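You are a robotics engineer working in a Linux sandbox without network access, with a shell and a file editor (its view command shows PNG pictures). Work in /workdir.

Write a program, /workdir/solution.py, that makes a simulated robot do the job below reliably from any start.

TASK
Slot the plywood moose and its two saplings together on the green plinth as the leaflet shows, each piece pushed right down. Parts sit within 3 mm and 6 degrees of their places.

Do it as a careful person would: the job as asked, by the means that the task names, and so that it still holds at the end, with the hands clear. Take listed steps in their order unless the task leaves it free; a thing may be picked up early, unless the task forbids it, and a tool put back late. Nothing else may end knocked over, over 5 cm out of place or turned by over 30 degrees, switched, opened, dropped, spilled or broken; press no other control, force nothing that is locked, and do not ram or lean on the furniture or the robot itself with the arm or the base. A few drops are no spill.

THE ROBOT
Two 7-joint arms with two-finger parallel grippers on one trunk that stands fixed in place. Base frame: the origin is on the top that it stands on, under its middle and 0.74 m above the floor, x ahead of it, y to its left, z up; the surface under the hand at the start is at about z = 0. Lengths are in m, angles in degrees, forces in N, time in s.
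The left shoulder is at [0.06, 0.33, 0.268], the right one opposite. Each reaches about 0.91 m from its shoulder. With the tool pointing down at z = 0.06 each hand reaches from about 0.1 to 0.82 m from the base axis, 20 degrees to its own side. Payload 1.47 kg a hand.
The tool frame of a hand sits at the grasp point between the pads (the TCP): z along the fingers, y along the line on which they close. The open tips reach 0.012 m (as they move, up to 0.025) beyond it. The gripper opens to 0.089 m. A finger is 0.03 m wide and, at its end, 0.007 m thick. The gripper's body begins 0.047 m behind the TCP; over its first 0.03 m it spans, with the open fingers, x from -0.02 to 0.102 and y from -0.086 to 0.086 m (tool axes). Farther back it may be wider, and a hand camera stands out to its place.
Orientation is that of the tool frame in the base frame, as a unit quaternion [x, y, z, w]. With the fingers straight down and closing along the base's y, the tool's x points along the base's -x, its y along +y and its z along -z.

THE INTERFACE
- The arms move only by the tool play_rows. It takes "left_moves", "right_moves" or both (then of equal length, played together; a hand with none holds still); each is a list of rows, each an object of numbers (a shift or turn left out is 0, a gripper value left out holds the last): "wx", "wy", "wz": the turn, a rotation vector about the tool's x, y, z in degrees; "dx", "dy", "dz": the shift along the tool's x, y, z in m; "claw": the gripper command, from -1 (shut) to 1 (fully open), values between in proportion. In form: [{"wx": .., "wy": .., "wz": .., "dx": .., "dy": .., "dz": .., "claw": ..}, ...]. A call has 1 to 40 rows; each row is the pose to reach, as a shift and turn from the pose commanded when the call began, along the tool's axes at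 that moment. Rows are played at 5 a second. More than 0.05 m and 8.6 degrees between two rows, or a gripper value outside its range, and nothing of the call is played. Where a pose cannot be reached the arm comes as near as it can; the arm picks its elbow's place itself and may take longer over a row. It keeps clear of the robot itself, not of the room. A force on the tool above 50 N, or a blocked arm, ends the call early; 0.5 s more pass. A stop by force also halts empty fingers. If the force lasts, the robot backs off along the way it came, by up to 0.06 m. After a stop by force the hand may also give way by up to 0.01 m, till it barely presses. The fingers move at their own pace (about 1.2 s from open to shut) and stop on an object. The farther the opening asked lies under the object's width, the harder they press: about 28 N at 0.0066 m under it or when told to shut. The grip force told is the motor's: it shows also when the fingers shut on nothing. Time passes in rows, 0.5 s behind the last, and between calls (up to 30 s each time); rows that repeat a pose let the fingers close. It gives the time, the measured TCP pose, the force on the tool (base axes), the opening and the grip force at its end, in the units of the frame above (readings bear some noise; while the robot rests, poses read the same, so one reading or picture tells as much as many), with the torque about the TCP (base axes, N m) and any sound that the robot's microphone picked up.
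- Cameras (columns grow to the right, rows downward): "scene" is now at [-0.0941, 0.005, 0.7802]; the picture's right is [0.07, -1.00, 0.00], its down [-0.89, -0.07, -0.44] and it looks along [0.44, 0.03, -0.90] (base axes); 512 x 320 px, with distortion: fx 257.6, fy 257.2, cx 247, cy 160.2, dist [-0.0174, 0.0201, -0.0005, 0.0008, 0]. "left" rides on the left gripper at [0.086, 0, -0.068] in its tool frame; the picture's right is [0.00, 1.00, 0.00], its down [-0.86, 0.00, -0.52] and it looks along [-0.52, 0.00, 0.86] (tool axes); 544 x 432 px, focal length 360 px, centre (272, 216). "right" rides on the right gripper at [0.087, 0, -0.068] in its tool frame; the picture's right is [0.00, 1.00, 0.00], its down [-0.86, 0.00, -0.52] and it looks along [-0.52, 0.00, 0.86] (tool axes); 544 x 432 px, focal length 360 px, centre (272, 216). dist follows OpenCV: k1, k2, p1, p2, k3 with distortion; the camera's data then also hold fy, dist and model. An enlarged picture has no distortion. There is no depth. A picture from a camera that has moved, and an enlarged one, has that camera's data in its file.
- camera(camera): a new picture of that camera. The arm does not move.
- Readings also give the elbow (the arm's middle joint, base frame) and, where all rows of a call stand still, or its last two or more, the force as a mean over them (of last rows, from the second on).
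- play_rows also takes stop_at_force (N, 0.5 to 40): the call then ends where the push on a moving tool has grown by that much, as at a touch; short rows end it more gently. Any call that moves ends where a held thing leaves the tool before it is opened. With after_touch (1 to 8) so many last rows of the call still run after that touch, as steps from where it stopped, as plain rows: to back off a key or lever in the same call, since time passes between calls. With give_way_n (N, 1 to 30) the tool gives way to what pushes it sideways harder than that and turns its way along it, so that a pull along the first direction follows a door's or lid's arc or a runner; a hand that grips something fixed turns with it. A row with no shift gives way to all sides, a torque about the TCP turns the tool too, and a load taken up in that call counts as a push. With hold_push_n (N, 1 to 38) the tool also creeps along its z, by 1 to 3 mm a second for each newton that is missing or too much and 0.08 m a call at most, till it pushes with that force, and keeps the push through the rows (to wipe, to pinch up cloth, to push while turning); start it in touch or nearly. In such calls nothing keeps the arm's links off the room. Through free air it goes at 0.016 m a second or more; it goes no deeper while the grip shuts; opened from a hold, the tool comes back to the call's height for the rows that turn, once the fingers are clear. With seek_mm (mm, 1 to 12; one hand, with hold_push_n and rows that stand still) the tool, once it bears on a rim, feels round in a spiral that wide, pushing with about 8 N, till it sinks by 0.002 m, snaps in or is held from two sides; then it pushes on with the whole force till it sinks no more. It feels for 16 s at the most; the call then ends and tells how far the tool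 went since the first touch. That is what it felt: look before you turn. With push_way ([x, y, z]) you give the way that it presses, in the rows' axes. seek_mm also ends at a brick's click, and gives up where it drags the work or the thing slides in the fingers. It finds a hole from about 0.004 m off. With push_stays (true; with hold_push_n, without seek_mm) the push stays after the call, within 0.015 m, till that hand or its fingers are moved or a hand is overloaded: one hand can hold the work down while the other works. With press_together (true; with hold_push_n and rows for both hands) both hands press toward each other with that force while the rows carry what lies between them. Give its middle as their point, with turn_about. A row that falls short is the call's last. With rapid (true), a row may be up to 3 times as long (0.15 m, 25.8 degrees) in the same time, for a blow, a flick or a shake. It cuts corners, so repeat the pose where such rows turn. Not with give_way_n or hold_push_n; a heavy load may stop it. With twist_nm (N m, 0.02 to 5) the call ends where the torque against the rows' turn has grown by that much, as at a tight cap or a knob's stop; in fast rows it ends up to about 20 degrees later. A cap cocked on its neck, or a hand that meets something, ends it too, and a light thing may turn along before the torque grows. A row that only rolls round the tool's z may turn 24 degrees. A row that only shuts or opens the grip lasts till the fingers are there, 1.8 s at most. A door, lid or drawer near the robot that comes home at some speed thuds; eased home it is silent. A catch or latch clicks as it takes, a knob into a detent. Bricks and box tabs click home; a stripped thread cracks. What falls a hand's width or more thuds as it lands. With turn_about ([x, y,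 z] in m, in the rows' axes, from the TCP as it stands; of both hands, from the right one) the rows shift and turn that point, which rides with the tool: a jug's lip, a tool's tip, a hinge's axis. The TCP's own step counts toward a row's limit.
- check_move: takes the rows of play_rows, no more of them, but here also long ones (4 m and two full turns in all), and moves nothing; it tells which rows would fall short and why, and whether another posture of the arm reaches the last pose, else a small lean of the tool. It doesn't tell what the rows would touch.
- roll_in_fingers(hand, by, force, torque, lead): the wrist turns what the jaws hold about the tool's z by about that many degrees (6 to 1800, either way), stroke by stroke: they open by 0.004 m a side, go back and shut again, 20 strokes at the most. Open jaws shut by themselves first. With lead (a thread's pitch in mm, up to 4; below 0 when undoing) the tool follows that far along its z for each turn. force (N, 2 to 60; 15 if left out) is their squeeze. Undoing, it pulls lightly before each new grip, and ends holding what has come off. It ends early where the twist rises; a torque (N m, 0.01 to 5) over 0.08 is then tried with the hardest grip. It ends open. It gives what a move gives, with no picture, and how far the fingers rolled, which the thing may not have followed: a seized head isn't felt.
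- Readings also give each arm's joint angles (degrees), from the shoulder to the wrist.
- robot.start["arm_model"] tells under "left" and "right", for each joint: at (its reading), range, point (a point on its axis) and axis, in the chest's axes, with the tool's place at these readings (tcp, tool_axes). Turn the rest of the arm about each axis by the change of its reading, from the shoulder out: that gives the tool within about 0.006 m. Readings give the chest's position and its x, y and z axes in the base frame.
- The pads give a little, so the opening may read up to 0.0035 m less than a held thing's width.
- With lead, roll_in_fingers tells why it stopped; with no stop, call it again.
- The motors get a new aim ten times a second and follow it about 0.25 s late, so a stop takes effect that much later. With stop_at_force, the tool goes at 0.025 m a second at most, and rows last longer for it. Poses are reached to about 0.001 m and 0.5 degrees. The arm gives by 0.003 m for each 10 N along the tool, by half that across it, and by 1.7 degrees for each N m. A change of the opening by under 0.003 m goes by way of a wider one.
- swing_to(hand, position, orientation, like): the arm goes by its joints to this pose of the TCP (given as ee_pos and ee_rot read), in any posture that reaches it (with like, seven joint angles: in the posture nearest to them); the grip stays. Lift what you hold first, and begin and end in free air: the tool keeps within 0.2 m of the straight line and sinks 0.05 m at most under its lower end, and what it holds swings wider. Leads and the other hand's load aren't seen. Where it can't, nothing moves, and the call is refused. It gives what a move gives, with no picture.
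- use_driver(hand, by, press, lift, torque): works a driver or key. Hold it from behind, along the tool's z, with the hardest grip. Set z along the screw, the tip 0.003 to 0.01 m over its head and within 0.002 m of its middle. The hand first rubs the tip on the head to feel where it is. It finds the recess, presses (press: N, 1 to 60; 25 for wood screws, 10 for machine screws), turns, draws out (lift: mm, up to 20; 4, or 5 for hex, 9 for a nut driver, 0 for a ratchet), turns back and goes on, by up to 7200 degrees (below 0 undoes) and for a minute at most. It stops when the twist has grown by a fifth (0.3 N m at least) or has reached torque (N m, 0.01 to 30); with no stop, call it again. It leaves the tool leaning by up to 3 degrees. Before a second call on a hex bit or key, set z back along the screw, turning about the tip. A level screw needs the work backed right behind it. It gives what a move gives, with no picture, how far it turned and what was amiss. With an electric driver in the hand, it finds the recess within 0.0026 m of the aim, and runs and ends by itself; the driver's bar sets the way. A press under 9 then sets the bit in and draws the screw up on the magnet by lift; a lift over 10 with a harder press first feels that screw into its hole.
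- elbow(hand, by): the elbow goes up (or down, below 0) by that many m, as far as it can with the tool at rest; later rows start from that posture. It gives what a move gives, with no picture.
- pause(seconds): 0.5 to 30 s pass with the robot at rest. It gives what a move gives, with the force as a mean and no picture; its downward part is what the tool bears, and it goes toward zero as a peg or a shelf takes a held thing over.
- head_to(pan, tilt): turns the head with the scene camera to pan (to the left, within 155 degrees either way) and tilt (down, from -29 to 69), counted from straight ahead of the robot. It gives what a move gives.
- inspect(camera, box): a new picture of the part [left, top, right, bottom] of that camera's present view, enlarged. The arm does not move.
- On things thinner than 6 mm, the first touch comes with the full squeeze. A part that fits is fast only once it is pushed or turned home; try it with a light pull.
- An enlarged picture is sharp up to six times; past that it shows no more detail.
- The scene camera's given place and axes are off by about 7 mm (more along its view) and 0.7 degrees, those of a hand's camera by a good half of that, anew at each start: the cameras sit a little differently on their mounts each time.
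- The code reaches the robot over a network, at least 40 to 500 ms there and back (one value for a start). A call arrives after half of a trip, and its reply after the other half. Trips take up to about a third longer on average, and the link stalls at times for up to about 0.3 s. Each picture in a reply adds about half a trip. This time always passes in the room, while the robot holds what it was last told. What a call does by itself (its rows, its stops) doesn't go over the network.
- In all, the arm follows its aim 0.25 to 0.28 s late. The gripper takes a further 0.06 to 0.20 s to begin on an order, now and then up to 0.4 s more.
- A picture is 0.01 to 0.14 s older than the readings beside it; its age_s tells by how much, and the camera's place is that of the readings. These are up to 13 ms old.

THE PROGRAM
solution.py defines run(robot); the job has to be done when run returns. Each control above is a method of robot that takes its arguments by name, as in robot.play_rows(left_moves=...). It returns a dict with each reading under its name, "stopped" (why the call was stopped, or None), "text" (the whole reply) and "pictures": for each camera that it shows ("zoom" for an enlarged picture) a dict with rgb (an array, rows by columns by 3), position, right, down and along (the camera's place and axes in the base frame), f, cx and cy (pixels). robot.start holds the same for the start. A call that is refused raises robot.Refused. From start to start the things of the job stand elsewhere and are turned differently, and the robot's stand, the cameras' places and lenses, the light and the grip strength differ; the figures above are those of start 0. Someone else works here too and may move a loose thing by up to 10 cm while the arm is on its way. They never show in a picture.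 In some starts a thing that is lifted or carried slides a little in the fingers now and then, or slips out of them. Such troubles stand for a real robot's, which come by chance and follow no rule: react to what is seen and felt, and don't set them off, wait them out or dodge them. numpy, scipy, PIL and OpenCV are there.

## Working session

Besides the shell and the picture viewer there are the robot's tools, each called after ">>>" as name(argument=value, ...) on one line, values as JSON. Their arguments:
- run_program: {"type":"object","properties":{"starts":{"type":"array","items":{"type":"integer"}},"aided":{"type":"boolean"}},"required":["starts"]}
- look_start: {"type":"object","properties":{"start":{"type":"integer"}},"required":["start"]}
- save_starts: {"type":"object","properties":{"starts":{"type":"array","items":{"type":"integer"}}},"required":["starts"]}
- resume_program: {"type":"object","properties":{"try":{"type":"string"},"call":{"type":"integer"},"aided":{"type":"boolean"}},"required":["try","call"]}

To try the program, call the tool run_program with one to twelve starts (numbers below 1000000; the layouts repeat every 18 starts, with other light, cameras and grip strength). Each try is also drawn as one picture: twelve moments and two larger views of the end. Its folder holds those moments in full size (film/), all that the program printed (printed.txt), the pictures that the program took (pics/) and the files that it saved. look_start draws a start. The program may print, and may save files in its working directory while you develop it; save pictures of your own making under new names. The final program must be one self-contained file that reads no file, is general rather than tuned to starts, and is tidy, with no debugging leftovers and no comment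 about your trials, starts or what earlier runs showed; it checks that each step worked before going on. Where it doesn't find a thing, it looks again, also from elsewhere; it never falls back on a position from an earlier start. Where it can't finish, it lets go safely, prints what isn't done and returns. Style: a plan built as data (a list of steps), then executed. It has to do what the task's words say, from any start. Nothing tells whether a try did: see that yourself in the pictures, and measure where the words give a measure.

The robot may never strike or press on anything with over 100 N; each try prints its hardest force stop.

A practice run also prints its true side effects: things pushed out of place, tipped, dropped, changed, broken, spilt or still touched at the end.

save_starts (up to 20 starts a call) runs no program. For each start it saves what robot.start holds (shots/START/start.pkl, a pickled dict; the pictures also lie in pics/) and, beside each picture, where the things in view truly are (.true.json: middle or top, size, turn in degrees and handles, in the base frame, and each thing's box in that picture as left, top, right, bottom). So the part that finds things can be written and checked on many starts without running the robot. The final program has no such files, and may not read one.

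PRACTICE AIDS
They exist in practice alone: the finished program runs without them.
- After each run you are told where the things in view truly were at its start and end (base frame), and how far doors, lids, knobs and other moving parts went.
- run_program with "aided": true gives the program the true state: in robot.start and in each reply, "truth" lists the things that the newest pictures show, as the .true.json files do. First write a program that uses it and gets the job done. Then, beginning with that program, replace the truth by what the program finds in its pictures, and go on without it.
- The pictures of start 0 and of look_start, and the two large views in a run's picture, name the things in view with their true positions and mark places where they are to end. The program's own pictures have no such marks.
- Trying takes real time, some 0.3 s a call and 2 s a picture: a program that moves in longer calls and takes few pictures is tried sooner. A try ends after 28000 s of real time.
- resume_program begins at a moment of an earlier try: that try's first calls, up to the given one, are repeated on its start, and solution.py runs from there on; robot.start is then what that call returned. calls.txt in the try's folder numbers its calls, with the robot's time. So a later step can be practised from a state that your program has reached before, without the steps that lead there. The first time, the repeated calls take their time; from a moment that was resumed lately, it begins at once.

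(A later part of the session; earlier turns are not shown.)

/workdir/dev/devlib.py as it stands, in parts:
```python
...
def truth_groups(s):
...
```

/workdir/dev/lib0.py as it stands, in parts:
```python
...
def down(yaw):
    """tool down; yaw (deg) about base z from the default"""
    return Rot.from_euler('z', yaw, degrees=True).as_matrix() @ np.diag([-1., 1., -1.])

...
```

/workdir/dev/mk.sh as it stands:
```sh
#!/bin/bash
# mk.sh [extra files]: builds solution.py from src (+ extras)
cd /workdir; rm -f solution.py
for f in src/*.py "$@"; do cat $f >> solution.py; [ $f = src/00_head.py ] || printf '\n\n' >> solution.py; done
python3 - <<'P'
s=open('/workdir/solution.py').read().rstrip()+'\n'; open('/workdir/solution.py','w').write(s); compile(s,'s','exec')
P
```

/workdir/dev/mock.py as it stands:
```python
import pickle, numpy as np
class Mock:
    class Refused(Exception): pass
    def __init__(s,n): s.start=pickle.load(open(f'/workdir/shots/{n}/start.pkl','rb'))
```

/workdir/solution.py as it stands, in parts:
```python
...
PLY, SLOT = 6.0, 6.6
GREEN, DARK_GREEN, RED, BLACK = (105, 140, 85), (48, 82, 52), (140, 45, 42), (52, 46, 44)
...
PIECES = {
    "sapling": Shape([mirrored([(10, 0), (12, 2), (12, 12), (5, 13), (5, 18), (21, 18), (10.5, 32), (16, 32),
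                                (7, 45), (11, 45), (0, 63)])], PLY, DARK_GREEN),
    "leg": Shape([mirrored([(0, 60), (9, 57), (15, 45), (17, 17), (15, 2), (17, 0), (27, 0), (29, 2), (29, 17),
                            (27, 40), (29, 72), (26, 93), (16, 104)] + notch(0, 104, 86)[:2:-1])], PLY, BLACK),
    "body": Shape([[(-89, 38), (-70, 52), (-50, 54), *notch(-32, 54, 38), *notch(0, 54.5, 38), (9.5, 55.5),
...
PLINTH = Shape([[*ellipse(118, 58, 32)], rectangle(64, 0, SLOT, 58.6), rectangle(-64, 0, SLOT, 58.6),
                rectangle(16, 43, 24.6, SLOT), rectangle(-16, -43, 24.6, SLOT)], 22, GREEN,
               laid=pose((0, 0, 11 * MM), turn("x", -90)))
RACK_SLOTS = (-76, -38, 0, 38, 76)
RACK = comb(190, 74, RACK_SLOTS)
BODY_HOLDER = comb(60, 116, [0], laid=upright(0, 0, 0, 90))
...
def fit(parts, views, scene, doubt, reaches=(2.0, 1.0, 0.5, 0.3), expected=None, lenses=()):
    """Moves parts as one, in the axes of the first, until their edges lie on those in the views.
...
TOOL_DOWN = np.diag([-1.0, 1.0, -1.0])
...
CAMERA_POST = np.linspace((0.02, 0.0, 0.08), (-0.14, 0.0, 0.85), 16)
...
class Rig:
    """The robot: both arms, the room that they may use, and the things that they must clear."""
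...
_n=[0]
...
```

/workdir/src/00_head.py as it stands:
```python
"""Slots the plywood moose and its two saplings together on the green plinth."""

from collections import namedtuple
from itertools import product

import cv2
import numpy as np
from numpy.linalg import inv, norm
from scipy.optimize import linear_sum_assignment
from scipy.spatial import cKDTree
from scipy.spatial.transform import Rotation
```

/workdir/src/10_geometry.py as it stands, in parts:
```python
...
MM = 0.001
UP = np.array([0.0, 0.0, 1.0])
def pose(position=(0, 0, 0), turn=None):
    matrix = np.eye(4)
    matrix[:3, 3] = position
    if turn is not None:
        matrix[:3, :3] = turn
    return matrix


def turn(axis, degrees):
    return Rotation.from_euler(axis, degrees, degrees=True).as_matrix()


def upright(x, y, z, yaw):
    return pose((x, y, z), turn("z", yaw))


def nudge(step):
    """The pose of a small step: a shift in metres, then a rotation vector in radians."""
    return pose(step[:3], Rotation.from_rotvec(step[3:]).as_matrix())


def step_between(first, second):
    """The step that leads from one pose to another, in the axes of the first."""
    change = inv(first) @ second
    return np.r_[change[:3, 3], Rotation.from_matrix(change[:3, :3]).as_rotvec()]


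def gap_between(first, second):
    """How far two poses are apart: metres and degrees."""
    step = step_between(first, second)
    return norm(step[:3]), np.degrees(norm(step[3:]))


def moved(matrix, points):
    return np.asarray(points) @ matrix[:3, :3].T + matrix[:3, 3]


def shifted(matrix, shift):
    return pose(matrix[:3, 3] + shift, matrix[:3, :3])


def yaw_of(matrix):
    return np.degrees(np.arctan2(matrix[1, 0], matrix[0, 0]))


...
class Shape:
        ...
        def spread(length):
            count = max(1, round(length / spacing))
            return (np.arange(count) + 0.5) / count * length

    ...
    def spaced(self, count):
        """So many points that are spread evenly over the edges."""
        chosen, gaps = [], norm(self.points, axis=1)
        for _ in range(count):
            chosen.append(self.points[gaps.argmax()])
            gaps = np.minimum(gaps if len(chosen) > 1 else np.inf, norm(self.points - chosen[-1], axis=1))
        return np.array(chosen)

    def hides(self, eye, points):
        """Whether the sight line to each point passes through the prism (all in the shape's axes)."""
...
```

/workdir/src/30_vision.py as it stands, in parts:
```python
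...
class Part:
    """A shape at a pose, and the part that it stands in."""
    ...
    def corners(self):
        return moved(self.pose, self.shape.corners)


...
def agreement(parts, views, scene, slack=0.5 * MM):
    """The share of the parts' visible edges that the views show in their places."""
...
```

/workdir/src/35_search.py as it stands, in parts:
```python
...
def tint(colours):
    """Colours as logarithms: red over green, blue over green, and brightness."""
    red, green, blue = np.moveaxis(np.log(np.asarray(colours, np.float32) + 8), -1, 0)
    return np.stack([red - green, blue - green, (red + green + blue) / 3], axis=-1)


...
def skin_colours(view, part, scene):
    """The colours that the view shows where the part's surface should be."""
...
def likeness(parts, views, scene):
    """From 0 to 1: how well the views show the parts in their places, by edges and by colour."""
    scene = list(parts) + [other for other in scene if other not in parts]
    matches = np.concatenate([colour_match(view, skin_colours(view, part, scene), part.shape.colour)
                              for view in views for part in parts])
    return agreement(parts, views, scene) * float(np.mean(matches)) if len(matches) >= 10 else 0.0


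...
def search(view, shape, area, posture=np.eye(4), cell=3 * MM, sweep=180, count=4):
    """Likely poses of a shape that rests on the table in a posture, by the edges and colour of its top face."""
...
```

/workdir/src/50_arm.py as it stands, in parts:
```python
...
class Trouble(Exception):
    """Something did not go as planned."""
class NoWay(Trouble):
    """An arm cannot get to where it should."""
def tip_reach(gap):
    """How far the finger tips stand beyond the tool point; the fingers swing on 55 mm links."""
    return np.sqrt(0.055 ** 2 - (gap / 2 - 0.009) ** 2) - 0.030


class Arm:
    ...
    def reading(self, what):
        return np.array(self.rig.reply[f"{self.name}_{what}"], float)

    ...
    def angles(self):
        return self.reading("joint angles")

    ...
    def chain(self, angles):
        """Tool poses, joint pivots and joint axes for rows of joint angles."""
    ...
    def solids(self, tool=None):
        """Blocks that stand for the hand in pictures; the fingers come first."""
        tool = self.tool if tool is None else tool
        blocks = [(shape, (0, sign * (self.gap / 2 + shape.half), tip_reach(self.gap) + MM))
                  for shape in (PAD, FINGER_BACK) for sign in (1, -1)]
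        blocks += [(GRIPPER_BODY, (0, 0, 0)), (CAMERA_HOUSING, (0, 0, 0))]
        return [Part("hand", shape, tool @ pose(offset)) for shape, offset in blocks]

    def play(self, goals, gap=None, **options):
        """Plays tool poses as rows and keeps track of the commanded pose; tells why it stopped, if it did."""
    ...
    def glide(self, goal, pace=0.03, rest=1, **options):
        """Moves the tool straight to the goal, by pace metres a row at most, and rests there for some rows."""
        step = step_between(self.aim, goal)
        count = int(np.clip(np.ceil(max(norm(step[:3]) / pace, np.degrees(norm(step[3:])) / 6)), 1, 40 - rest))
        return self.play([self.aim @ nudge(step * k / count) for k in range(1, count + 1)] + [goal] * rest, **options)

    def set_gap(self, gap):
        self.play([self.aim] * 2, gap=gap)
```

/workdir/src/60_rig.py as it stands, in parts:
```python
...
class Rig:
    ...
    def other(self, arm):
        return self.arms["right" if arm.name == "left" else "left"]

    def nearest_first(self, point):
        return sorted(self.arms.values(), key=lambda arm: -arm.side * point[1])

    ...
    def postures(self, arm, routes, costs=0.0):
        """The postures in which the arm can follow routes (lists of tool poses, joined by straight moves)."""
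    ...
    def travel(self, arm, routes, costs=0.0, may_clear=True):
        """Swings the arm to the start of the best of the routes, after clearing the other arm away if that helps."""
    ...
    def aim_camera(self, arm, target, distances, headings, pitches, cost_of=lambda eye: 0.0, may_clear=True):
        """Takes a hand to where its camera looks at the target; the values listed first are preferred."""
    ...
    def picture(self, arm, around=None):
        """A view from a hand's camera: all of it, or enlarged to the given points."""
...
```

```bash
cd /workdir; cat > src/70_scout.py <<'E'
# ---------------------------------------------------------------- finding the kit

ON_TABLE = spread((6, 6, 0.3), (0.05, 0.05, 3))
IN_SLOT = spread((3, 0.5, 0.4), (3, 0.5, 0.6))
FINE = (3, 2, 1, 0.5, 0.3)
HALF_TURN = upright(0, 0, 0, 180)
SURVEY_SPOTS = [(0.36, -0.2), (0.36, 0.2), (0.3, 0.0), (0.3, 0.45), (0.3, -0.42), (0.2, 0.22), (0.2, -0.22)]
ALL_ROUND = (0, 180, 30, -30, 150, -150, 90, -90)


def levelled(place):
    return upright(*place[:2, 3], 0, yaw_of(place))


def slot_poses(stand):
    """For each slot of a stand, the ways in which a piece may stand in it."""
    if stand.shape is BODY_HOLDER:
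        return [[stand.pose @ way @ pose((-20.3 * MM, 0, 12 * MM)) for way in (np.eye(4), HALF_TURN)]]
    return [[stand.pose @ pose((x * MM, 0, 12 * MM), turn("y", lean) @ turn("z", 90)) for lean in (0, 4.5, -4.5)]
            for x in RACK_SLOTS]


class Scout:
    """Finds the plinth, the stands and the pieces with the hand cameras, and keeps track of them."""

    def __init__(self, rig, pieces):
        self.rig, self.pieces, self.scene = rig, pieces, rig.scene
        self.plinth, self.stands = Part("plinth", PLINTH, np.eye(4)), []

    def group(self, base):
        return [base] + [piece for piece in self.pieces if piece.support is base]

    def look(self, target, distances, headings, pitches, around=None):
        """A view of the target by whichever free hand can get it, or None."""
        for arm in self.rig.nearest_first(target):
            if not arm.held:
                try:
                    self.rig.aim_camera(arm, target, distances, headings, pitches)
                except NoWay:
                    continue
                return self.rig.picture(arm, around)
        return None

    def survey(self, spots):
        """Views of the table from high above, one spot after another."""
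        for spot in spots:
            view = self.look((*spot, 0), (0.6, 0.5), ALL_ROUND, (90, 75, 60))
            if view:
                yield view

    def find_kit(self):
        overviews = list(self.survey(SURVEY_SPOTS[:2]))
        for view in chain(overviews, self.survey(SURVEY_SPOTS * 2)):
            if self.spot_plinth(view) and self.calibrate():
                break
        else:
            raise Trouble("the plinth was not found")
        for view in chain(overviews, self.survey(SURVEY_SPOTS[2:] + SURVEY_SPOTS)):
            self.spot_stands(view)
            if all(piece.support for piece in self.pieces):
                return

    def spot_plinth(self, view):
        starts = search(view, PLINTH, TABLE, count=2)
        return best_fit([self.plinth], starts, [view], [], ON_TABLE, (4, 2, 1)) > 0.45

    def calibrate(self):
        """Finds how each camera sits on its hand from views all round the plinth."""
        plinth, views = self.plinth, []
        for arm, heading in product(self.rig.arms.values(), (0, 90, 180, 270)):
            try:
                self.rig.aim_camera(arm, plinth.pose[:3, 3] + 0.02 * UP, (0.3, 0.38),
                                    heading + np.array([0, -25, 25]), (60, 75))
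            except NoWay:
                continue
            views.append(self.rig.picture(arm, plinth.corners))
        lenses = [arm.lens for arm in self.rig.arms.values()]
        fit([plinth], views, [], ON_TABLE, (12, 9, 6, 4, 3) + FINE, lenses=lenses)
        good = [[view for view in views if view.lens is lens and agreement([plinth], [view], []) > 0.55] for lens in lenses]
        if min(map(len, good)) < 2 or sum(map(len, good)) < len(views) - 1:
            for lens in lenses:
                lens.correction = np.eye(4)
            return False
        for lens, own in zip(lenses, good):
            colours = np.vstack([skin_colours(view, plinth, []) for view in own])
            lens.cast = np.median(tint(colours), axis=0) - tint(GREEN)
        self.scene.append(plinth)
        return True

    def spot_stands(self, view):
        for name, shape in (("rack", RACK), ("holder", BODY_HOLDER)):
            wanted = [piece for piece in self.pieces if (piece.name == "body") == (shape is BODY_HOLDER)]
            for start in search(view, shape, TABLE) if not all(piece.support for piece in wanted) else []:
                stand, missing = Part(name, shape, start), [piece for piece in wanted if not piece.support]
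                taken = any(norm(start[:2, 3] - known.pose[:2, 3]) < 0.085 for known in [self.plinth] + self.stands)
                if missing and not taken and best_fit([stand], [start], [view], self.scene, ON_TABLE, (4, 2, 1)) > 0.3:
                    self.examine(stand, missing)

    def examine(self, stand, missing):
        """Takes a close look at a stand, and adds it to the scene if it holds missing pieces."""
        centre, box = stand.pose[:3, 3] + 0.04 * UP, moved(stand.pose, list(product((-0.14, 0.14), (-0.08, 0.08), (0.05,))))
        views = [self.look(centre, (0.34, 0.4), yaw_of(stand.pose) + aside + np.array([90, -90]), (60, 75), box)
                 for aside in (15, -15)]
        views = [view for view in views if view]
        best, starts = [], search(views[0], stand.shape, near(stand.pose, 0.12), count=3) if views else []
        for start in starts:
            trial = Part(stand.name, stand.shape, start)
            if best_fit([trial], [start], views, self.scene, ON_TABLE, FINE):
                found = self.identify(trial, missing, views)
                if sum(score for score, _, _ in found) > sum(score for score, _, _ in best):
                    best, stand.pose = found, trial.pose
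        for _, piece, place in best:
            piece.pose, piece.support = place, stand
        if best:
            self.stands.append(stand)
            self.scene.extend(self.group(stand))
            self.widen_room(stand)

    def identify(self, stand, missing, views):
        """Which of the missing pieces stand in a stand's slots: (likeness, piece, pose) for each."""
        slots, trials = slot_poses(stand), {}
        for (k, ways), shape in product(enumerate(slots), {piece.shape for piece in missing}):
            trial, scene = Part("trial", shape, ways[0]), self.scene + [stand]
            trials[k, shape] = best_fit([trial], ways, views, scene, IN_SLOT, (2, 1)), trial.pose
        scores = np.array([[trials[k, piece.shape][0] for piece in missing] for k in range(len(slots))])
        return [(scores[k, n], missing[n], trials[k, missing[n].shape][1])
                for k, n in zip(*linear_sum_assignment(-scores)) if scores[k, n] > 0]

    def widen_room(self, base):
        """Where a thing stands there is room for a hand around it."""
        x, y, _ = base.pose[:3, 3]
        side = "left" if y > 0 else "right"
        self.rig.width[side] = max(self.rig.width[side], abs(y) + 0.24)
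        self.rig.front = max(self.rig.front, x + 0.045)

    def confirm(self, base, views):
        """Whether the views show a stand or the plinth about where it was; its pose is brought up to date."""
        return best_fit(self.group(base), [levelled(base.pose)], views, self.scene, ON_TABLE, FINE) > 0.33

    def relocate(self, base):
        """Looks for a stand or the plinth that is no longer where it was."""
        last = levelled(base.pose)
        spots = [last[:2, 3] + shift for shift in ((0, 0), (0, 0.1), (0, -0.1), (-0.08, 0))]
        for view in self.survey(spots):
            starts = [start @ way for start in search(view, base.shape, near(last, 0.25)) for way in (np.eye(4), HALF_TURN)]
            starts = [start for start in starts if gap_between(last, start)[1] < 90]
            if best_fit(self.group(base), starts, [view], self.scene, ON_TABLE, (4, 2, 1)) > 0.33:
                return
        raise Trouble(f"the {base.name} was not found again")


def near(place, reach):
    return place[:2, 3] + np.array([[-reach], [reach]])
E
sed -i 's/from itertools import product/from itertools import chain, product/' src/00_head.py
cat > src/80_build.py <<'E'
# ---------------------------------------------------------------- the job

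# seat: x, y, z of the piece's foot on the plinth (mm) and its turn; depth: how far it slides into its slot;
# hold: where on the piece the finger tips go (x, z); push: the force that takes it right down.
Step = namedtuple("Step", "piece seat depth hold push")
PLAN = [
    Step("sapling", (16, 43, 10, 0), 12, (0, 39), 10),
    Step("sapling", (-16, -43, 10, 0), 12, (0, 39), 10),
    Step("leg", (64, 0, 10, 90), 12, (0, 78), 10),
    Step("leg", (-64, 0, 10, 90), 12, (0, 78), 10),
    Step("body", (0, 0, 80, 0), 34, (32, 40), 10),
    Step("belly rib", (-32, 0, 84, 90), 50, (0, 57), 10),
    Step("belly rib", (0, 0, 84, 90), 51, (0, 57), 10),
    Step("shoulder rib", (32, 0, 78, 90), 68, (0, 72), 10),
    Step("scarf", (92, 0, 110, 90), 44, (0, 51), 3),
    Step("muzzle", (158, 0, 118, 90), 37, (0, 42), 3),
    Step("antlers", (124, 0, 132, 90), 34, (0, 38), 3),
]
IN_FINGERS = spread((5, 0.3, 5), (0.2, 8, 0.2))
SLIDING = np.array([1, 0, 1, 0, 1, 0])


class Builder:
    """Carries out the steps of the plan."""

    def __init__(self, robot):
        self.rig = Rig(robot)
        self.pieces = [Part(step.piece, PIECES[step.piece]) for step in PLAN]
        self.scout = Scout(self.rig, self.pieces)
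        self.plinth, self.scene = self.scout.plinth, self.rig.scene

    def seats(self, step):
        """The poses in which a step's piece is in its place; all but the body fit either way round."""
        seat = self.plinth.pose @ upright(*np.array(step.seat[:3]) * MM, step.seat[3])
        return [seat] if step.piece == "body" else [seat, seat @ HALF_TURN]

    def route(self, piece, place, grip):
        """The tool poses for taking a piece straight down to a place from above everything near it."""
        tops = [part.corners[:, 2].max() for part in self.scene
                if part is not piece and norm(part.corners[:, :2] - place[:2, 3], axis=1).min() < 0.15]
        return [shifted(place, rise * UP) @ inv(grip) for rise in (max(tops + [0.1]) + 0.03 - place[2, 3], 0)]

    def choose_grip(self, step, piece):
        """The arm and grip (the piece's pose in the tool's axes) that suit both taking and placing it best."""
        tips = pose((step.hold[0] * MM, 0, step.hold[1] * MM))
        ways = list(product((0, 180), (0, 12, 24)))
        grips = [inv(tips @ pose(turn=turn("z", flip) @ turn("y", tilt) @ TOOL_DOWN) @ pose((0, 0, -tip_reach(PLY * MM))))
                 for flip, tilt in ways]
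        seats, options = self.seats(step), []
        for arm in self.rig.arms.values():
            taking = self.rig.postures(arm, [self.route(piece, upright_in_slot(piece), grip) for grip in grips])
            placing = self.rig.postures(arm, [self.route(piece, seat, grip) for grip in grips for seat in seats])
            for k, (_, tilt) in enumerate(ways):
                cost = tilt / 10 + min((each.cost for each in taking if each.route == k), default=np.inf)
                cost += min((each.cost for each in placing if each.route // len(seats) == k), default=np.inf)
                options.append((cost, arm, grips[k]))
        cost, arm, grip = min(options, key=lambda option: option[0])
        if cost == np.inf:
            raise NoWay(f"no hand can take the {piece.name} to its place")
        return arm, grip

    def fetch(self, step, piece):
        """Lifts a piece out of its stand and gives the arm that holds it."""
        rig, stand = self.rig, piece.support
        arm, grip = self.choose_grip(step, piece)
        arm.set_gap(0.02 + 2 * piece.shape.high[1] * abs(piece.pose[2, 1]))
        rig.travel(arm, [self.route(piece, upright_in_slot(piece), grip)])
        for height in (step.hold[1] * MM - piece.shape.high[1] - 0.02, None):
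            around = np.vstack([part.corners for part in self.scout.group(stand)])
            views = [rig.picture(arm, around)]
            if not self.scout.confirm(stand, views) or not best_fit([piece], [piece.pose], views, self.scene, IN_SLOT, FINE):
                raise Trouble(f"the {piece.name} is not where it was")
            above, at = self.route(piece, upright_in_slot(piece), grip)
            if height is not None:
                arm.glide(shifted(at, -height * UP), rest=2)
        if arm.glide(at, pace=0.004, stop_at_force=6):
            raise Trouble("the fingers met something")
        arm.set_gap(0)
        if abs(arm.gap - PLY * MM) > 3.5 * MM:
            raise Trouble("the fingers missed")
        arm.held, arm.grip, piece.support = piece, grip, None
        arm.glide(shifted(at, 0.02 * UP), pace=0.005, rest=0)
        arm.glide(above)
        return arm

    def watch(self, arm, step, seat):
        """Takes the free hand to where it sees the held piece's face as it goes into its place."""
        piece, target = arm.held, seat[:3, 3] + (step.depth * MM + 0.01) * UP
        points = moved(shifted(seat, (step.depth + 4) * MM * UP), piece.shape.spaced(60) * (1, 0, 1))
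        others = [part for part in self.scout.group(self.plinth)] + arm.solids(shifted(seat, (step.depth + 4) * MM * UP) @ inv(arm.grip))

        def hidden_share(eye):
            hidden = [part.shape.hides(moved(inv(part.pose), eye), moved(inv(part.pose), points)) for part in others]
            return 6 * np.any(hidden, axis=0).mean()

        headings = yaw_of(seat) + np.array([side + aside for aside in (20, -20, 0, 40, -40, 55, -55) for side in (90, -90)])
        distance = 0.2 + (piece.shape.high[0] - piece.shape.low[0]) / 3
        self.rig.aim_camera(self.rig.other(arm), target, (distance, distance + 0.08), headings, (35, 22, 50),
                            hidden_share, may_clear=False)

    def measure(self, arm, step, grip):
        """Looks from both hands at the held piece and at the plinth, and brings both up to date."""
        piece, seat = arm.held, self.seats(step)[0]
        around = np.vstack([piece.corners, moved(seat, piece.shape.corners * (1.3, 8, 1))])
        views = [self.rig.picture(each, around) for each in self.rig.arms.values()]
        if not self.scout.confirm(self.plinth, views):
            raise Trouble("the plinth is not where it was")
        squared = arm.tool @ grip @ nudge(step_between(grip, arm.grip) * SLIDING)
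        if not best_fit([piece], [squared], views, self.scene, IN_FINGERS, (5,) + FINE):
            raise Trouble("the piece is not seen in the fingers")
        arm.grip = inv(arm.tool) @ piece.pose
        note("measured", mmdeg(step_between(grip, arm.grip)), "plinth", self.plinth.pose[:3, 3] * 1000, yaw_of(self.plinth.pose))

    def place(self, arm, step):
        rig, piece, grip = self.rig, arm.held, arm.grip
        posture = rig.travel(arm, [self.route(piece, seat, grip) for seat in self.seats(step)])
        arm.sweep = posture.angles
        self.watch(arm, step, self.seats(step)[posture.route])
        arm.sweep = arm.sweep[:0]

        def raised(height):
            return shifted(self.seats(step)[posture.route], height * MM * UP) @ inv(arm.grip)

        def offset():
            return step_between(self.seats(step)[posture.route], piece.pose)

        self.measure(arm, step, grip)
        arm.glide(raised(step.depth + 12), rest=0)
        arm.glide(raised(step.depth + 4), pace=0.002, rest=3)
        self.measure(arm, step, grip)
        note("hover", mmdeg(offset()))
        stopped = arm.play([raised(step.depth + 3 - k) for k in range(10)] + [raised(step.depth - 6)], stop_at_force=4)
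        note("entry", stopped, mmdeg(offset()), arm.reading("contact_force"))
        if offset()[2] > (step.depth - 3) * MM:
            stopped = arm.play([arm.aim] * 5, hold_push_n=10, seek_mm=3)
            note("seek", rig.reply["text"][:400], mmdeg(offset()), arm.reading("contact_force"))
        stopped = arm.glide(shifted(arm.aim, -(offset()[2] + 0.001) * UP), pace=0.002, stop_at_force=step.push)
        note("down", stopped, mmdeg(offset()), arm.reading("contact_force"))
        stopped = arm.play([arm.aim] * 6, hold_push_n=step.push)
        note("push", stopped, mmdeg(offset()), arm.reading("contact_force"))
        self.measure(arm, step, grip)
        note("seated", mmdeg(offset()))
        arm.held, piece.support = None, self.plinth
        arm.set_gap(0.014)
        arm.glide(shifted(arm.aim, 0.03 * UP), pace=0.01, rest=0)
        arm.glide(self.route(piece, piece.pose, arm.grip)[0])
        views = [rig.picture(rig.other(arm), np.vstack([part.corners for part in self.scout.group(self.plinth)]))]
        self.scout.confirm(self.plinth, views)
        best_fit([piece], [piece.pose], views, self.scene, spread(1.5, 1.5), FINE)
        note("released", mmdeg(offset()))

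    def choose_heading(self):
        """The plinth is the same either way round; the head goes where it has more room."""
        def room(place):
            head = moved(place, [(x, y, 0.12) for x in (0.12, 0.18) for y in (-0.06, 0, 0.06)])
            others = [part.corners for stand in self.scout.stands for part in self.scout.group(stand)[1:] if part.name != "body"]
            return min(cKDTree(np.vstack([CAMERA_POST, *others])).query(head)[0].min(), 0.1) + 0.3 * min(head[:, 0].mean(), 0.3)

        self.plinth.pose = max((self.plinth.pose, self.plinth.pose @ HALF_TURN), key=room)


def upright_in_slot(piece):
    return upright(*piece.pose[:3, 3], yaw_of(piece.pose))


def run(robot):
    builder = Builder(robot)
    builder.scout.find_kit()
    builder.choose_heading()
    for step, piece in zip(PLAN, builder.pieces):
        note("STEP", step)
        builder.place(builder.fetch(step, piece), step)
E
cat > dev/dbg.py <<'E'

# ---- dev helpers
import pickle, time, os
np.set_printoptions(precision=3, suppress=True, linewidth=200)
_LOG=open('log.txt','w',buffering=1); _n=[0,0]; _T0=time.time(); _RIG=[None]
def note(*a): print(*a,file=_LOG)
def mmdeg(s): return np.r_[s[:3]*1000,np.degrees(s[3:])].round(1)
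_call=Rig.call
def _logged_call(self,control,**k):
    _RIG[0]=self; _n[1]+=1
    try: r=_call(self,control,**k)
    except Trouble as e: note(f'  [{_n[1]}] REFUSED',control,e); raise
    if control=='swing_to':
        a=self.arms[k['hand']]; note(f"  [{_n[1]}] t={r['t']:.0f}/{time.time()-_T0:.0f} swing {k['hand']}",np.array(k['position']),a.angles.round(),'off',np.abs(a.angles-k['like']).max().round(),r['stopped'] or '')
    elif r.get('stopped'): note(f'  [{_n[1]}] stopped',control,r['stopped'])
    import re
    m=re.search(r'[^\n]*(sound|thud|click)[^\n]*',r['text'])
    if m: note(f'  [{_n[1]}] SOUND',m.group(0)[:200])
    return r
Rig.call=_logged_call
_picture=Rig.picture
def _kept(self,arm,around=None):
    v=_picture(self,arm,around); _n[0]+=1; v.n=_n[0]
    pic=dict(position=v.stated[:3,3],right=v.stated[:3,0],down=v.stated[:3,1],along=v.stated[:3,2],f=v.focal,cx=v.centre[0]+.5,cy=v.centre[1]+.5,rgb=v.rgb.astype(np.uint8))
    pickle.dump(dict(pic=pic,corr=v.lens.correction,cast=v.lens.cast,arm=arm.name,call=_n[1],tool=arm.tool,blockers=[b.pose for b in v.blockers],scene=[(p.name,p.pose) for p in self.scene]),open(f'v{_n[0]:03d}.pkl','wb'))
    return v
Rig.picture=_kept
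_best_fit=best_fit
def best_fit(parts,starts,views,scene,doubt,reaches):
    o=parts[0].pose; r=_best_fit(parts,starts,views,scene,doubt,reaches)
    if parts[0].name!='trial': note(f'  [{_n[1]}] fit',parts[0].name,len(parts),'v',[v.n for v in views],f'{r:.2f}',mmdeg(step_between(o,parts[0].pose)) if r else f'({likeness(parts,views,scene):.2f})')
    return r
_ident=Scout.identify
def _identify(self,stand,missing,views):
    r=_ident(self,stand,missing,views); note('  identify',[(p.name,round(float(s),2)) for s,p,_ in r]); return r
Scout.identify=_identify
_cal=Scout.calibrate
def _calibrate(self):
    r=_cal(self); note('  calibrate',r,[(mmdeg(step_between(np.eye(4),a.lens.correction)),a.lens.cast) for a in self.rig.arms.values()],self.plinth.pose[:3,3],yaw_of(self.plinth.pose)); return r
Scout.calibrate=_calibrate
E
cat > tmp/t.py <<'E'
import sys,time; sys.path.insert(0,'dev')
from devlib import *
from mock import Mock
for s in range(18):
    b=Builder(Mock(s)); G=truth_groups(s); t=time.time()
    b.plinth.pose=G['plinth'][0].pose; b.scene.append(b.plinth)
    for k in ('rackL','rackR','holder'):
        st=G[k][0]; b.scout.stands.append(st)
        for q in G[k][1:]:
            p=next(p for p in b.pieces if p.name==q.name and not p.support); p.pose,p.support=q.pose,st
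        b.scene.extend(b.scout.group(st)); b.scout.widen_room(st)
    b.choose_heading(); out=[]
    for step,p in zip(PLAN,b.pieces):
        try:
            arm,g=b.choose_grip(step,p); out.append(f'{arm.name[0]}{np.degrees(np.arccos(min(1,-g[2,2]))):02.0f}')
        except NoWay: out.append('XXX')
        p.pose=b.seats(step)[0]; p.support=b.plinth
    print(s,f'{yaw_of(b.plinth.pose):5.0f}',' '.join(out),b.rig.width,round(b.rig.front,3),f'{time.time()-t:.1f}s')
E
python3 tmp/t.py | sed 's/np.float64//g' | sed -E 's/([0-9]\.[0-9]{3})[0-9]+/\1/g'
```

```text
0  -105 l00 l00 l00 r00 l00 r00 r00 r00 l00 l00 l00 {'left': (0.534), 'right': (0.470)} 0.432 1.9s
1   -92 l00 l00 l12 r00 r00 l00 r00 r12 l00 l00 l00 {'left': (0.587), 'right': (0.470)} 0.455 2.2s
2     9 r00 r00 l00 l12 r00 l00 l12 l00 r00 r00 r00 {'left': (0.712), 'right': (0.469)} 0.423 2.0s
3    49 l00 l00 r12 r00 l00 r00 r00 r00 l00 l00 r00 {'left': (0.503), 'right': (0.525)} 0.467 1.9s
4   -95 r00 r00 l00 r00 l00 r00 l00 l00 r00 XXX r00 {'left': (0.470), 'right': (0.629)} 0.4 2.0s
5   -68 l00 l00 l00 r00 l00 r00 r00 r00 l00 r00 r00 {'left': (0.526), 'right': (0.561)} 0.464 2.0s
6    13 r00 l00 l00 r00 r00 l00 r00 r00 r00 l00 l00 {'left': (0.570), 'right': (0.470)} 0.474 2.0s
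7   -70 r00 r00 l00 l12 r00 l00 l12 l00 r00 r00 l00 {'left': (0.781), 'right': (0.470)} 0.443 2.0s
8   -94 l00 l00 l00 r00 l00 r00 l00 r00 l00 l00 r00 {'left': (0.497), 'right': (0.526)} 0.466 2.0s
9   -91 r00 r00 l00 l00 l00 l00 l00 l00 r00 r00 r00 {'left': (0.470), 'right': (0.608)} 0.494 2.0s
10   -52 l00 l00 l00 r00 l00 l00 l00 l00 l00 r00 r00 {'left': (0.502), 'right': (0.550)} 0.476 1.9s
11    88 r00 l00 l00 l00 r00 l00 l00 l00 l00 l00 l00 {'left': (0.724), 'right': (0.470)} 0.445 2.0s
12   -54 r00 l00 l00 r00 r00 l00 r00 l00 l00 l00 l00 {'left': (0.578), 'right': (0.470)} 0.469 2.3s
13  -117 l00 r00 r00 r00 l00 r00 l00 r00 l00 r00 r00 {'left': (0.470), 'right': (0.581)} 0.487 2.4s
14   -74 l00 l00 l00 l00 l00 l00 r00 l00 l00 r00 r00 {'left': (0.584), 'right': (0.488)} 0.461 2.2s
15  -104 l00 r00 l00 r00 l00 l00 l00 l00 l00 r00 r00 {'left': (0.470), 'right': (0.570)} 0.415 2.0s
16   -29 r00 r00 l00 r00 l00 r00 r00 l00 r00 r00 r00 {'left': (0.470), 'right': (0.572)} 0.467 1.7s
17   -24 l00 r00 r00 r00 l00 r00 r00 r00 l00 r00 r00 {'left': (0.482), 'right': (0.546)} 0.443 1.8s
```

```bash
cd /workdir; python3 - <<'E'
p='src/80_build.py'; s=open(p).read()
s=s.replace('''        """The arm and grip (the piece's pose in the tool's axes) that suit both taking and placing it best."""''','''        """The best way to both take and place a piece: its cost, the arm, and the piece's pose in the tool's axes."""''')
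s=s.replace('''            for k, (_, tilt) in enumerate(ways):
                cost = tilt / 10 + min((each.cost for each in taking if each.route == k), default=np.inf)
''','''            across = sum(max(0, 0.05 - arm.side * place[1, 3]) for place in (piece.pose, seats[0]))
            for k, (_, tilt) in enumerate(ways):
                cost = 6 * across + tilt / 10 + min((each.cost for each in taking if each.route == k), default=np.inf)
''')
s=s.replace('''        cost, arm, grip = min(options, key=lambda option: option[0])
        if cost == np.inf:
            raise NoWay(f"no hand can take the {piece.name} to its place")
        return arm, grip
''','''        return min(options, key=lambda option: option[0])
''')
s=s.replace('''        arm, grip = self.choose_grip(step, piece)
''','''        cost, arm, grip = self.choose_grip(step, piece)
        if cost == np.inf:
            raise NoWay(f"no hand can take the {piece.name} to its place")
''')
i=s.index('        def room(place):'); j=s.index('\n\ndef upright_in_slot')
s=s[:i]+'''        def awkwardness(place):
            self.plinth.pose = place
            waiting = [(step, piece) for step, piece in zip(PLAN, self.pieces) if piece.support in self.scout.stands]
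            head = np.vstack([moved(self.seats(step)[0], piece.shape.corners) for step, piece in waiting])
            around = np.vstack([CAMERA_POST] + [piece.corners for _, piece in waiting if piece.name != "body"])
            crowding = 100 * max(0, 0.08 - cKDTree(around).query(head)[0].min())
            return crowding + sum(min(self.choose_grip(step, piece)[0], 50) for step, piece in waiting[-3:])

        self.plinth.pose = min((self.plinth.pose, self.plinth.pose @ HALF_TURN), key=awkwardness)
'''+s[j:]
open(p,'w').write(s)
E
sed -i 's/arm,g=b.choose_grip(step,p); out.append(f.{arm.name\[0\]}{np.degrees(np.arccos(min(1,-g\[2,2\]))):02.0f}.)/c,arm,g=b.choose_grip(step,p); out.append(f"{arm.name[0]}{np.degrees(np.arccos(min(1,-g[2,2]))):02.0f}:{c:4.1f}")/; s/,b.rig.width,round(b.rig.front,3)//' tmp/t.py; cp tmp/t.py dev/feas.py; python3 tmp/t.py; dev/mk.sh dev/dbg.py
```

```text
0  -105 r00: 2.0 r00: 2.1 l00: 4.4 l00: 2.1 l00: 1.6 r00: 4.0 l00: 1.6 l00: 1.8 r00: 2.1 r00: 3.4 r00: 2.7 3.3s
1   -92 r00: 1.7 r00: 2.2 l12: 4.2 l12: 2.4 l00: 1.5 l00: 3.3 l12: 2.6 l12: 3.0 r00: 1.5 r00: 2.3 r00: 2.2 2.9s
2     9 r00: 2.4 r00: 2.2 l00: 1.3 l12: 3.2 l00: 2.6 l00: 1.7 l12: 2.9 l00: 1.5 l00: 2.3 l00: 2.7 l00: 3.0 2.9s
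3  -131 r00: 1.7 r00: 2.4 l00: 4.6 r00: 3.5 r00: 2.4 r00: 3.9 r00: 2.9 r00: 3.4 r00: 2.2 l00: 4.5 r00: 2.5 3.1s
4    85 r00: 2.8 r00: 2.0 l00: 2.9 l00: 2.5 r00: 1.8 l00: 2.9 l00: 1.9 l00: 2.3 r00: 1.7 r00: 1.9 r00: 1.6 3.7s
5   -68 l00: 3.1 r00: 3.0 l00: 2.1 l00: 3.9 l00: 1.9 l12: 3.1 r00: 3.3 r00: 3.7 l00: 3.8 r00: 2.7 r00: 2.5 3.4s
6    13 r00: 2.3 r00: 2.1 l00: 1.7 r00: 3.9 l00: 2.0 l00: 2.3 r00: 3.7 l12: 3.9 r00: 2.3 l00: 2.8 l00: 2.9 3.4s
7   -70 l00: 1.6 r00: 3.4 l00: 1.2 l12: 3.9 l00: 2.0 l00: 1.4 l12: 4.1 l00: 1.4 l00: 1.2 l00: 2.0 l00: 2.4 3.2s
8   -94 r00: 2.2 r00: 2.6 l00: 1.7 l00: 1.2 l00: 1.6 l00: 1.4 l00: 1.2 l00: 1.6 r00: 2.0 r00: 2.6 r00: 2.4 2.9s
9   -91 r00: 1.1 r00: 1.2 l00: 3.0 l00: 1.5 r00: 2.2 l00: 2.1 l00: 1.7 l00: 2.2 r00: 1.1 r00: 1.2 r00: 1.2 3.1s
10   -52 r00: 2.5 r00: 2.3 l00: 1.5 l00: 1.5 l00: 1.9 l00: 1.4 l00: 1.2 l00: 1.1 r00: 1.9 r00: 2.0 r00: 1.7 3.4s
11   -92 l00: 1.8 l00: 3.2 l00: 1.1 l00: 1.9 l00: 2.0 l00: 1.4 l00: 1.6 l00: 1.4 l00: 1.9 r00: 2.6 l00: 2.8 3.1s
12   -54 r00: 2.1 r00: 2.4 l00: 1.5 l00: 1.6 l00: 1.7 l00: 1.4 l00: 1.0 l00: 1.1 r00: 1.8 r00: 2.6 l00: 3.4 3.1s
13  -117 r00: 1.6 r00: 2.0 r00: 4.0 l00: 2.4 r00: 2.1 r00: 3.9 l00: 2.2 r00: 3.4 r00: 1.4 r00: 1.8 r00: 1.8 3.2s
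14   -74 r00: 1.6 r00: 2.2 l00: 1.4 l00: 1.0 l00: 1.8 l00: 0.9 l00: 1.4 l00: 1.3 r00: 1.9 r00: 2.1 r00: 1.9 2.8s
15  -104 r00: 1.8 r00: 2.1 l00: 2.4 l00: 2.1 l00: 2.4 l00: 2.0 l00: 2.4 l00: 2.5 r00: 2.0 r00: 2.1 r00: 1.8 2.8s
16   -29 r00: 1.5 r00: 1.3 l00: 1.7 l00: 2.2 r00: 2.2 l00: 1.8 l00: 1.9 l00: 1.7 r00: 1.2 r00: 1.5 r00: 1.8 2.7s
17   -24 r00: 2.0 r00: 2.1 l00: 2.3 l00: 2.5 l00: 2.1 l00: 2.6 l00: 1.8 l00: 2.0 r00: 1.6 r00: 1.9 r00: 2.3 2.9s
```

>>> run_program(starts=[14])

```text
start 14: the program crashed; ended at 258 s after 145 calls; force stops 0; side effects: none; picture: runs/011_start14/film.png
truly, at the start (base frame, m): oval plinth middle [0.28, 0.023, 0.011], turned -74.0 degrees; leg piece middle [0.38, 0.404, 0.064], turned -124.0 degrees; leg piece middle [0.316, 0.31, 0.064], turned -124.0 degrees; belly rib middle [0.361, 0.376, 0.046], turned -124.0 degrees; belly rib middle [0.297, 0.281, 0.046], turned -124.0 degrees; shoulder rib middle [0.34, 0.344, 0.055], turned -124.0 degrees; moose scarf middle [0.403, -0.211, 0.043], turned -102.0 degrees; antler piece middle [0.38, -0.323, 0.056], turned -102.0 degrees; moose muzzle middle [0.387, -0.286, 0.038], turned -102.0 degrees; fir sapling middle [0.41, -0.174, 0.044], turned -102.0 degrees; fir sapling middle [0.395, -0.248, 0.044], turned -102.0 degrees; moose body middle [0.416, 0.08, 0.055], turned -90.0 degrees; slotted holder middle [0.395, -0.248, 0.013], turned -102.0 degrees; leaflet middle [0.582, 0.034, 0.133], turned -92.0 degrees; narrow slotted holder middle [0.416, 0.107, 0.013], turned -90.0 degrees; slotted holder middle [0.34, 0.344, 0.013], turned -124.0 degrees
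truly, at the end (base frame, m): oval plinth middle [0.277, 0.023, 0.011], turned -73.0 degrees; leg piece middle [0.264, 0.086, 0.067], turned 106.0 degrees; leg piece middle [0.295, -0.039, 0.062], turned 107.0 degrees; belly rib middle [0.361, 0.376, 0.046], turned -124.0 degrees; belly rib middle [0.298, 0.282, 0.046], turned -124.0 degrees; shoulder rib middle [0.34, 0.345, 0.055], turned -124.0 degrees; moose scarf middle [0.403, -0.211, 0.043], turned -102.0 degrees; antler piece middle [0.38, -0.323, 0.056], turned -102.0 degrees; moose muzzle middle [0.387, -0.286, 0.038], turned -102.0 degrees; fir sapling middle [0.231, 0.026, 0.042], turned -164.0 degrees; fir sapling middle [0.323, 0.02, 0.042], turned 17.0 degrees; moose body middle [0.416, 0.08, 0.055], turned -90.0 degrees; slotted holder middle [0.395, -0.249, 0.013], turned -102.0 degrees; narrow slotted holder middle [0.416, 0.107, 0.013], turned -90.0 degrees; leaflet middle [0.582, 0.034, 0.133], turned -92.0 degrees; slotted holder middle [0.34, 0.345, 0.013], turned -124.0 degrees
Traceback (most recent call last):
  File "solution.py", line 1155, in run
    builder.place(builder.fetch(step, piece), step)
    ~~~~~~~~~~~~~^^^^^^^^^^^^^^^^^^^^^^^^^^^^^^^^^^
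  File "solution.py", line 1098, in place
    self.watch(arm, step, self.seats(step)[posture.route])
    ~~~~~~~~~~^^^^^^^^^^^^^^^^^^^^^^^^^^^^^^^^^^^^^^^^^^^^
  File "solution.py", line 1078, in watch
    self.rig.aim_camera(self.rig.other(arm), target, (distance, distance + 0.08), headings, (35, 22, 50),
    ~~~~~~~~~~~~~~~~~~~^^^^^^^^^^^^^^^^^^^^^^^^^^^^^^^^^^^^^^^^^^^^^^^^^^^^^^^^^^^^^^^^^^^^^^^^^^^^^^^^^^
  File "solution.py", line 793, in aim_camera
    self.travel(arm, routes, costs, may_clear)
    ~~~~~~~~~~~^^^^^^^^^^^^^^^^^^^^^^^^^^^^^^^
  File "solution.py", line 775, in travel
    posture = None if hampered else self.try_travel(arm, routes, postures)
                                    ~~~~~~~~~~~~~~~^^^^^^^^^^^^^^^^^^^^^^^
  File "solution.py", line 759, in try_travel
    self.swing(arm, posture.angles[0], routes[posture.route][0])
    ~~~~~~~~~~^^^^^^^^^^^^^^^^^^^^^^^^^^^^^^^^^^^^^^^^^^^^^^^^^^
  File "solution.py", line 747, in swing
    raise Trouble(f"the {arm.name} arm was stopped on its way: {reply['stopped']}")
<run_path>.Trouble: the right arm was stopped on its way: stopped (left hand): the held thing left the tool; the commanded pose is now the measured one
```

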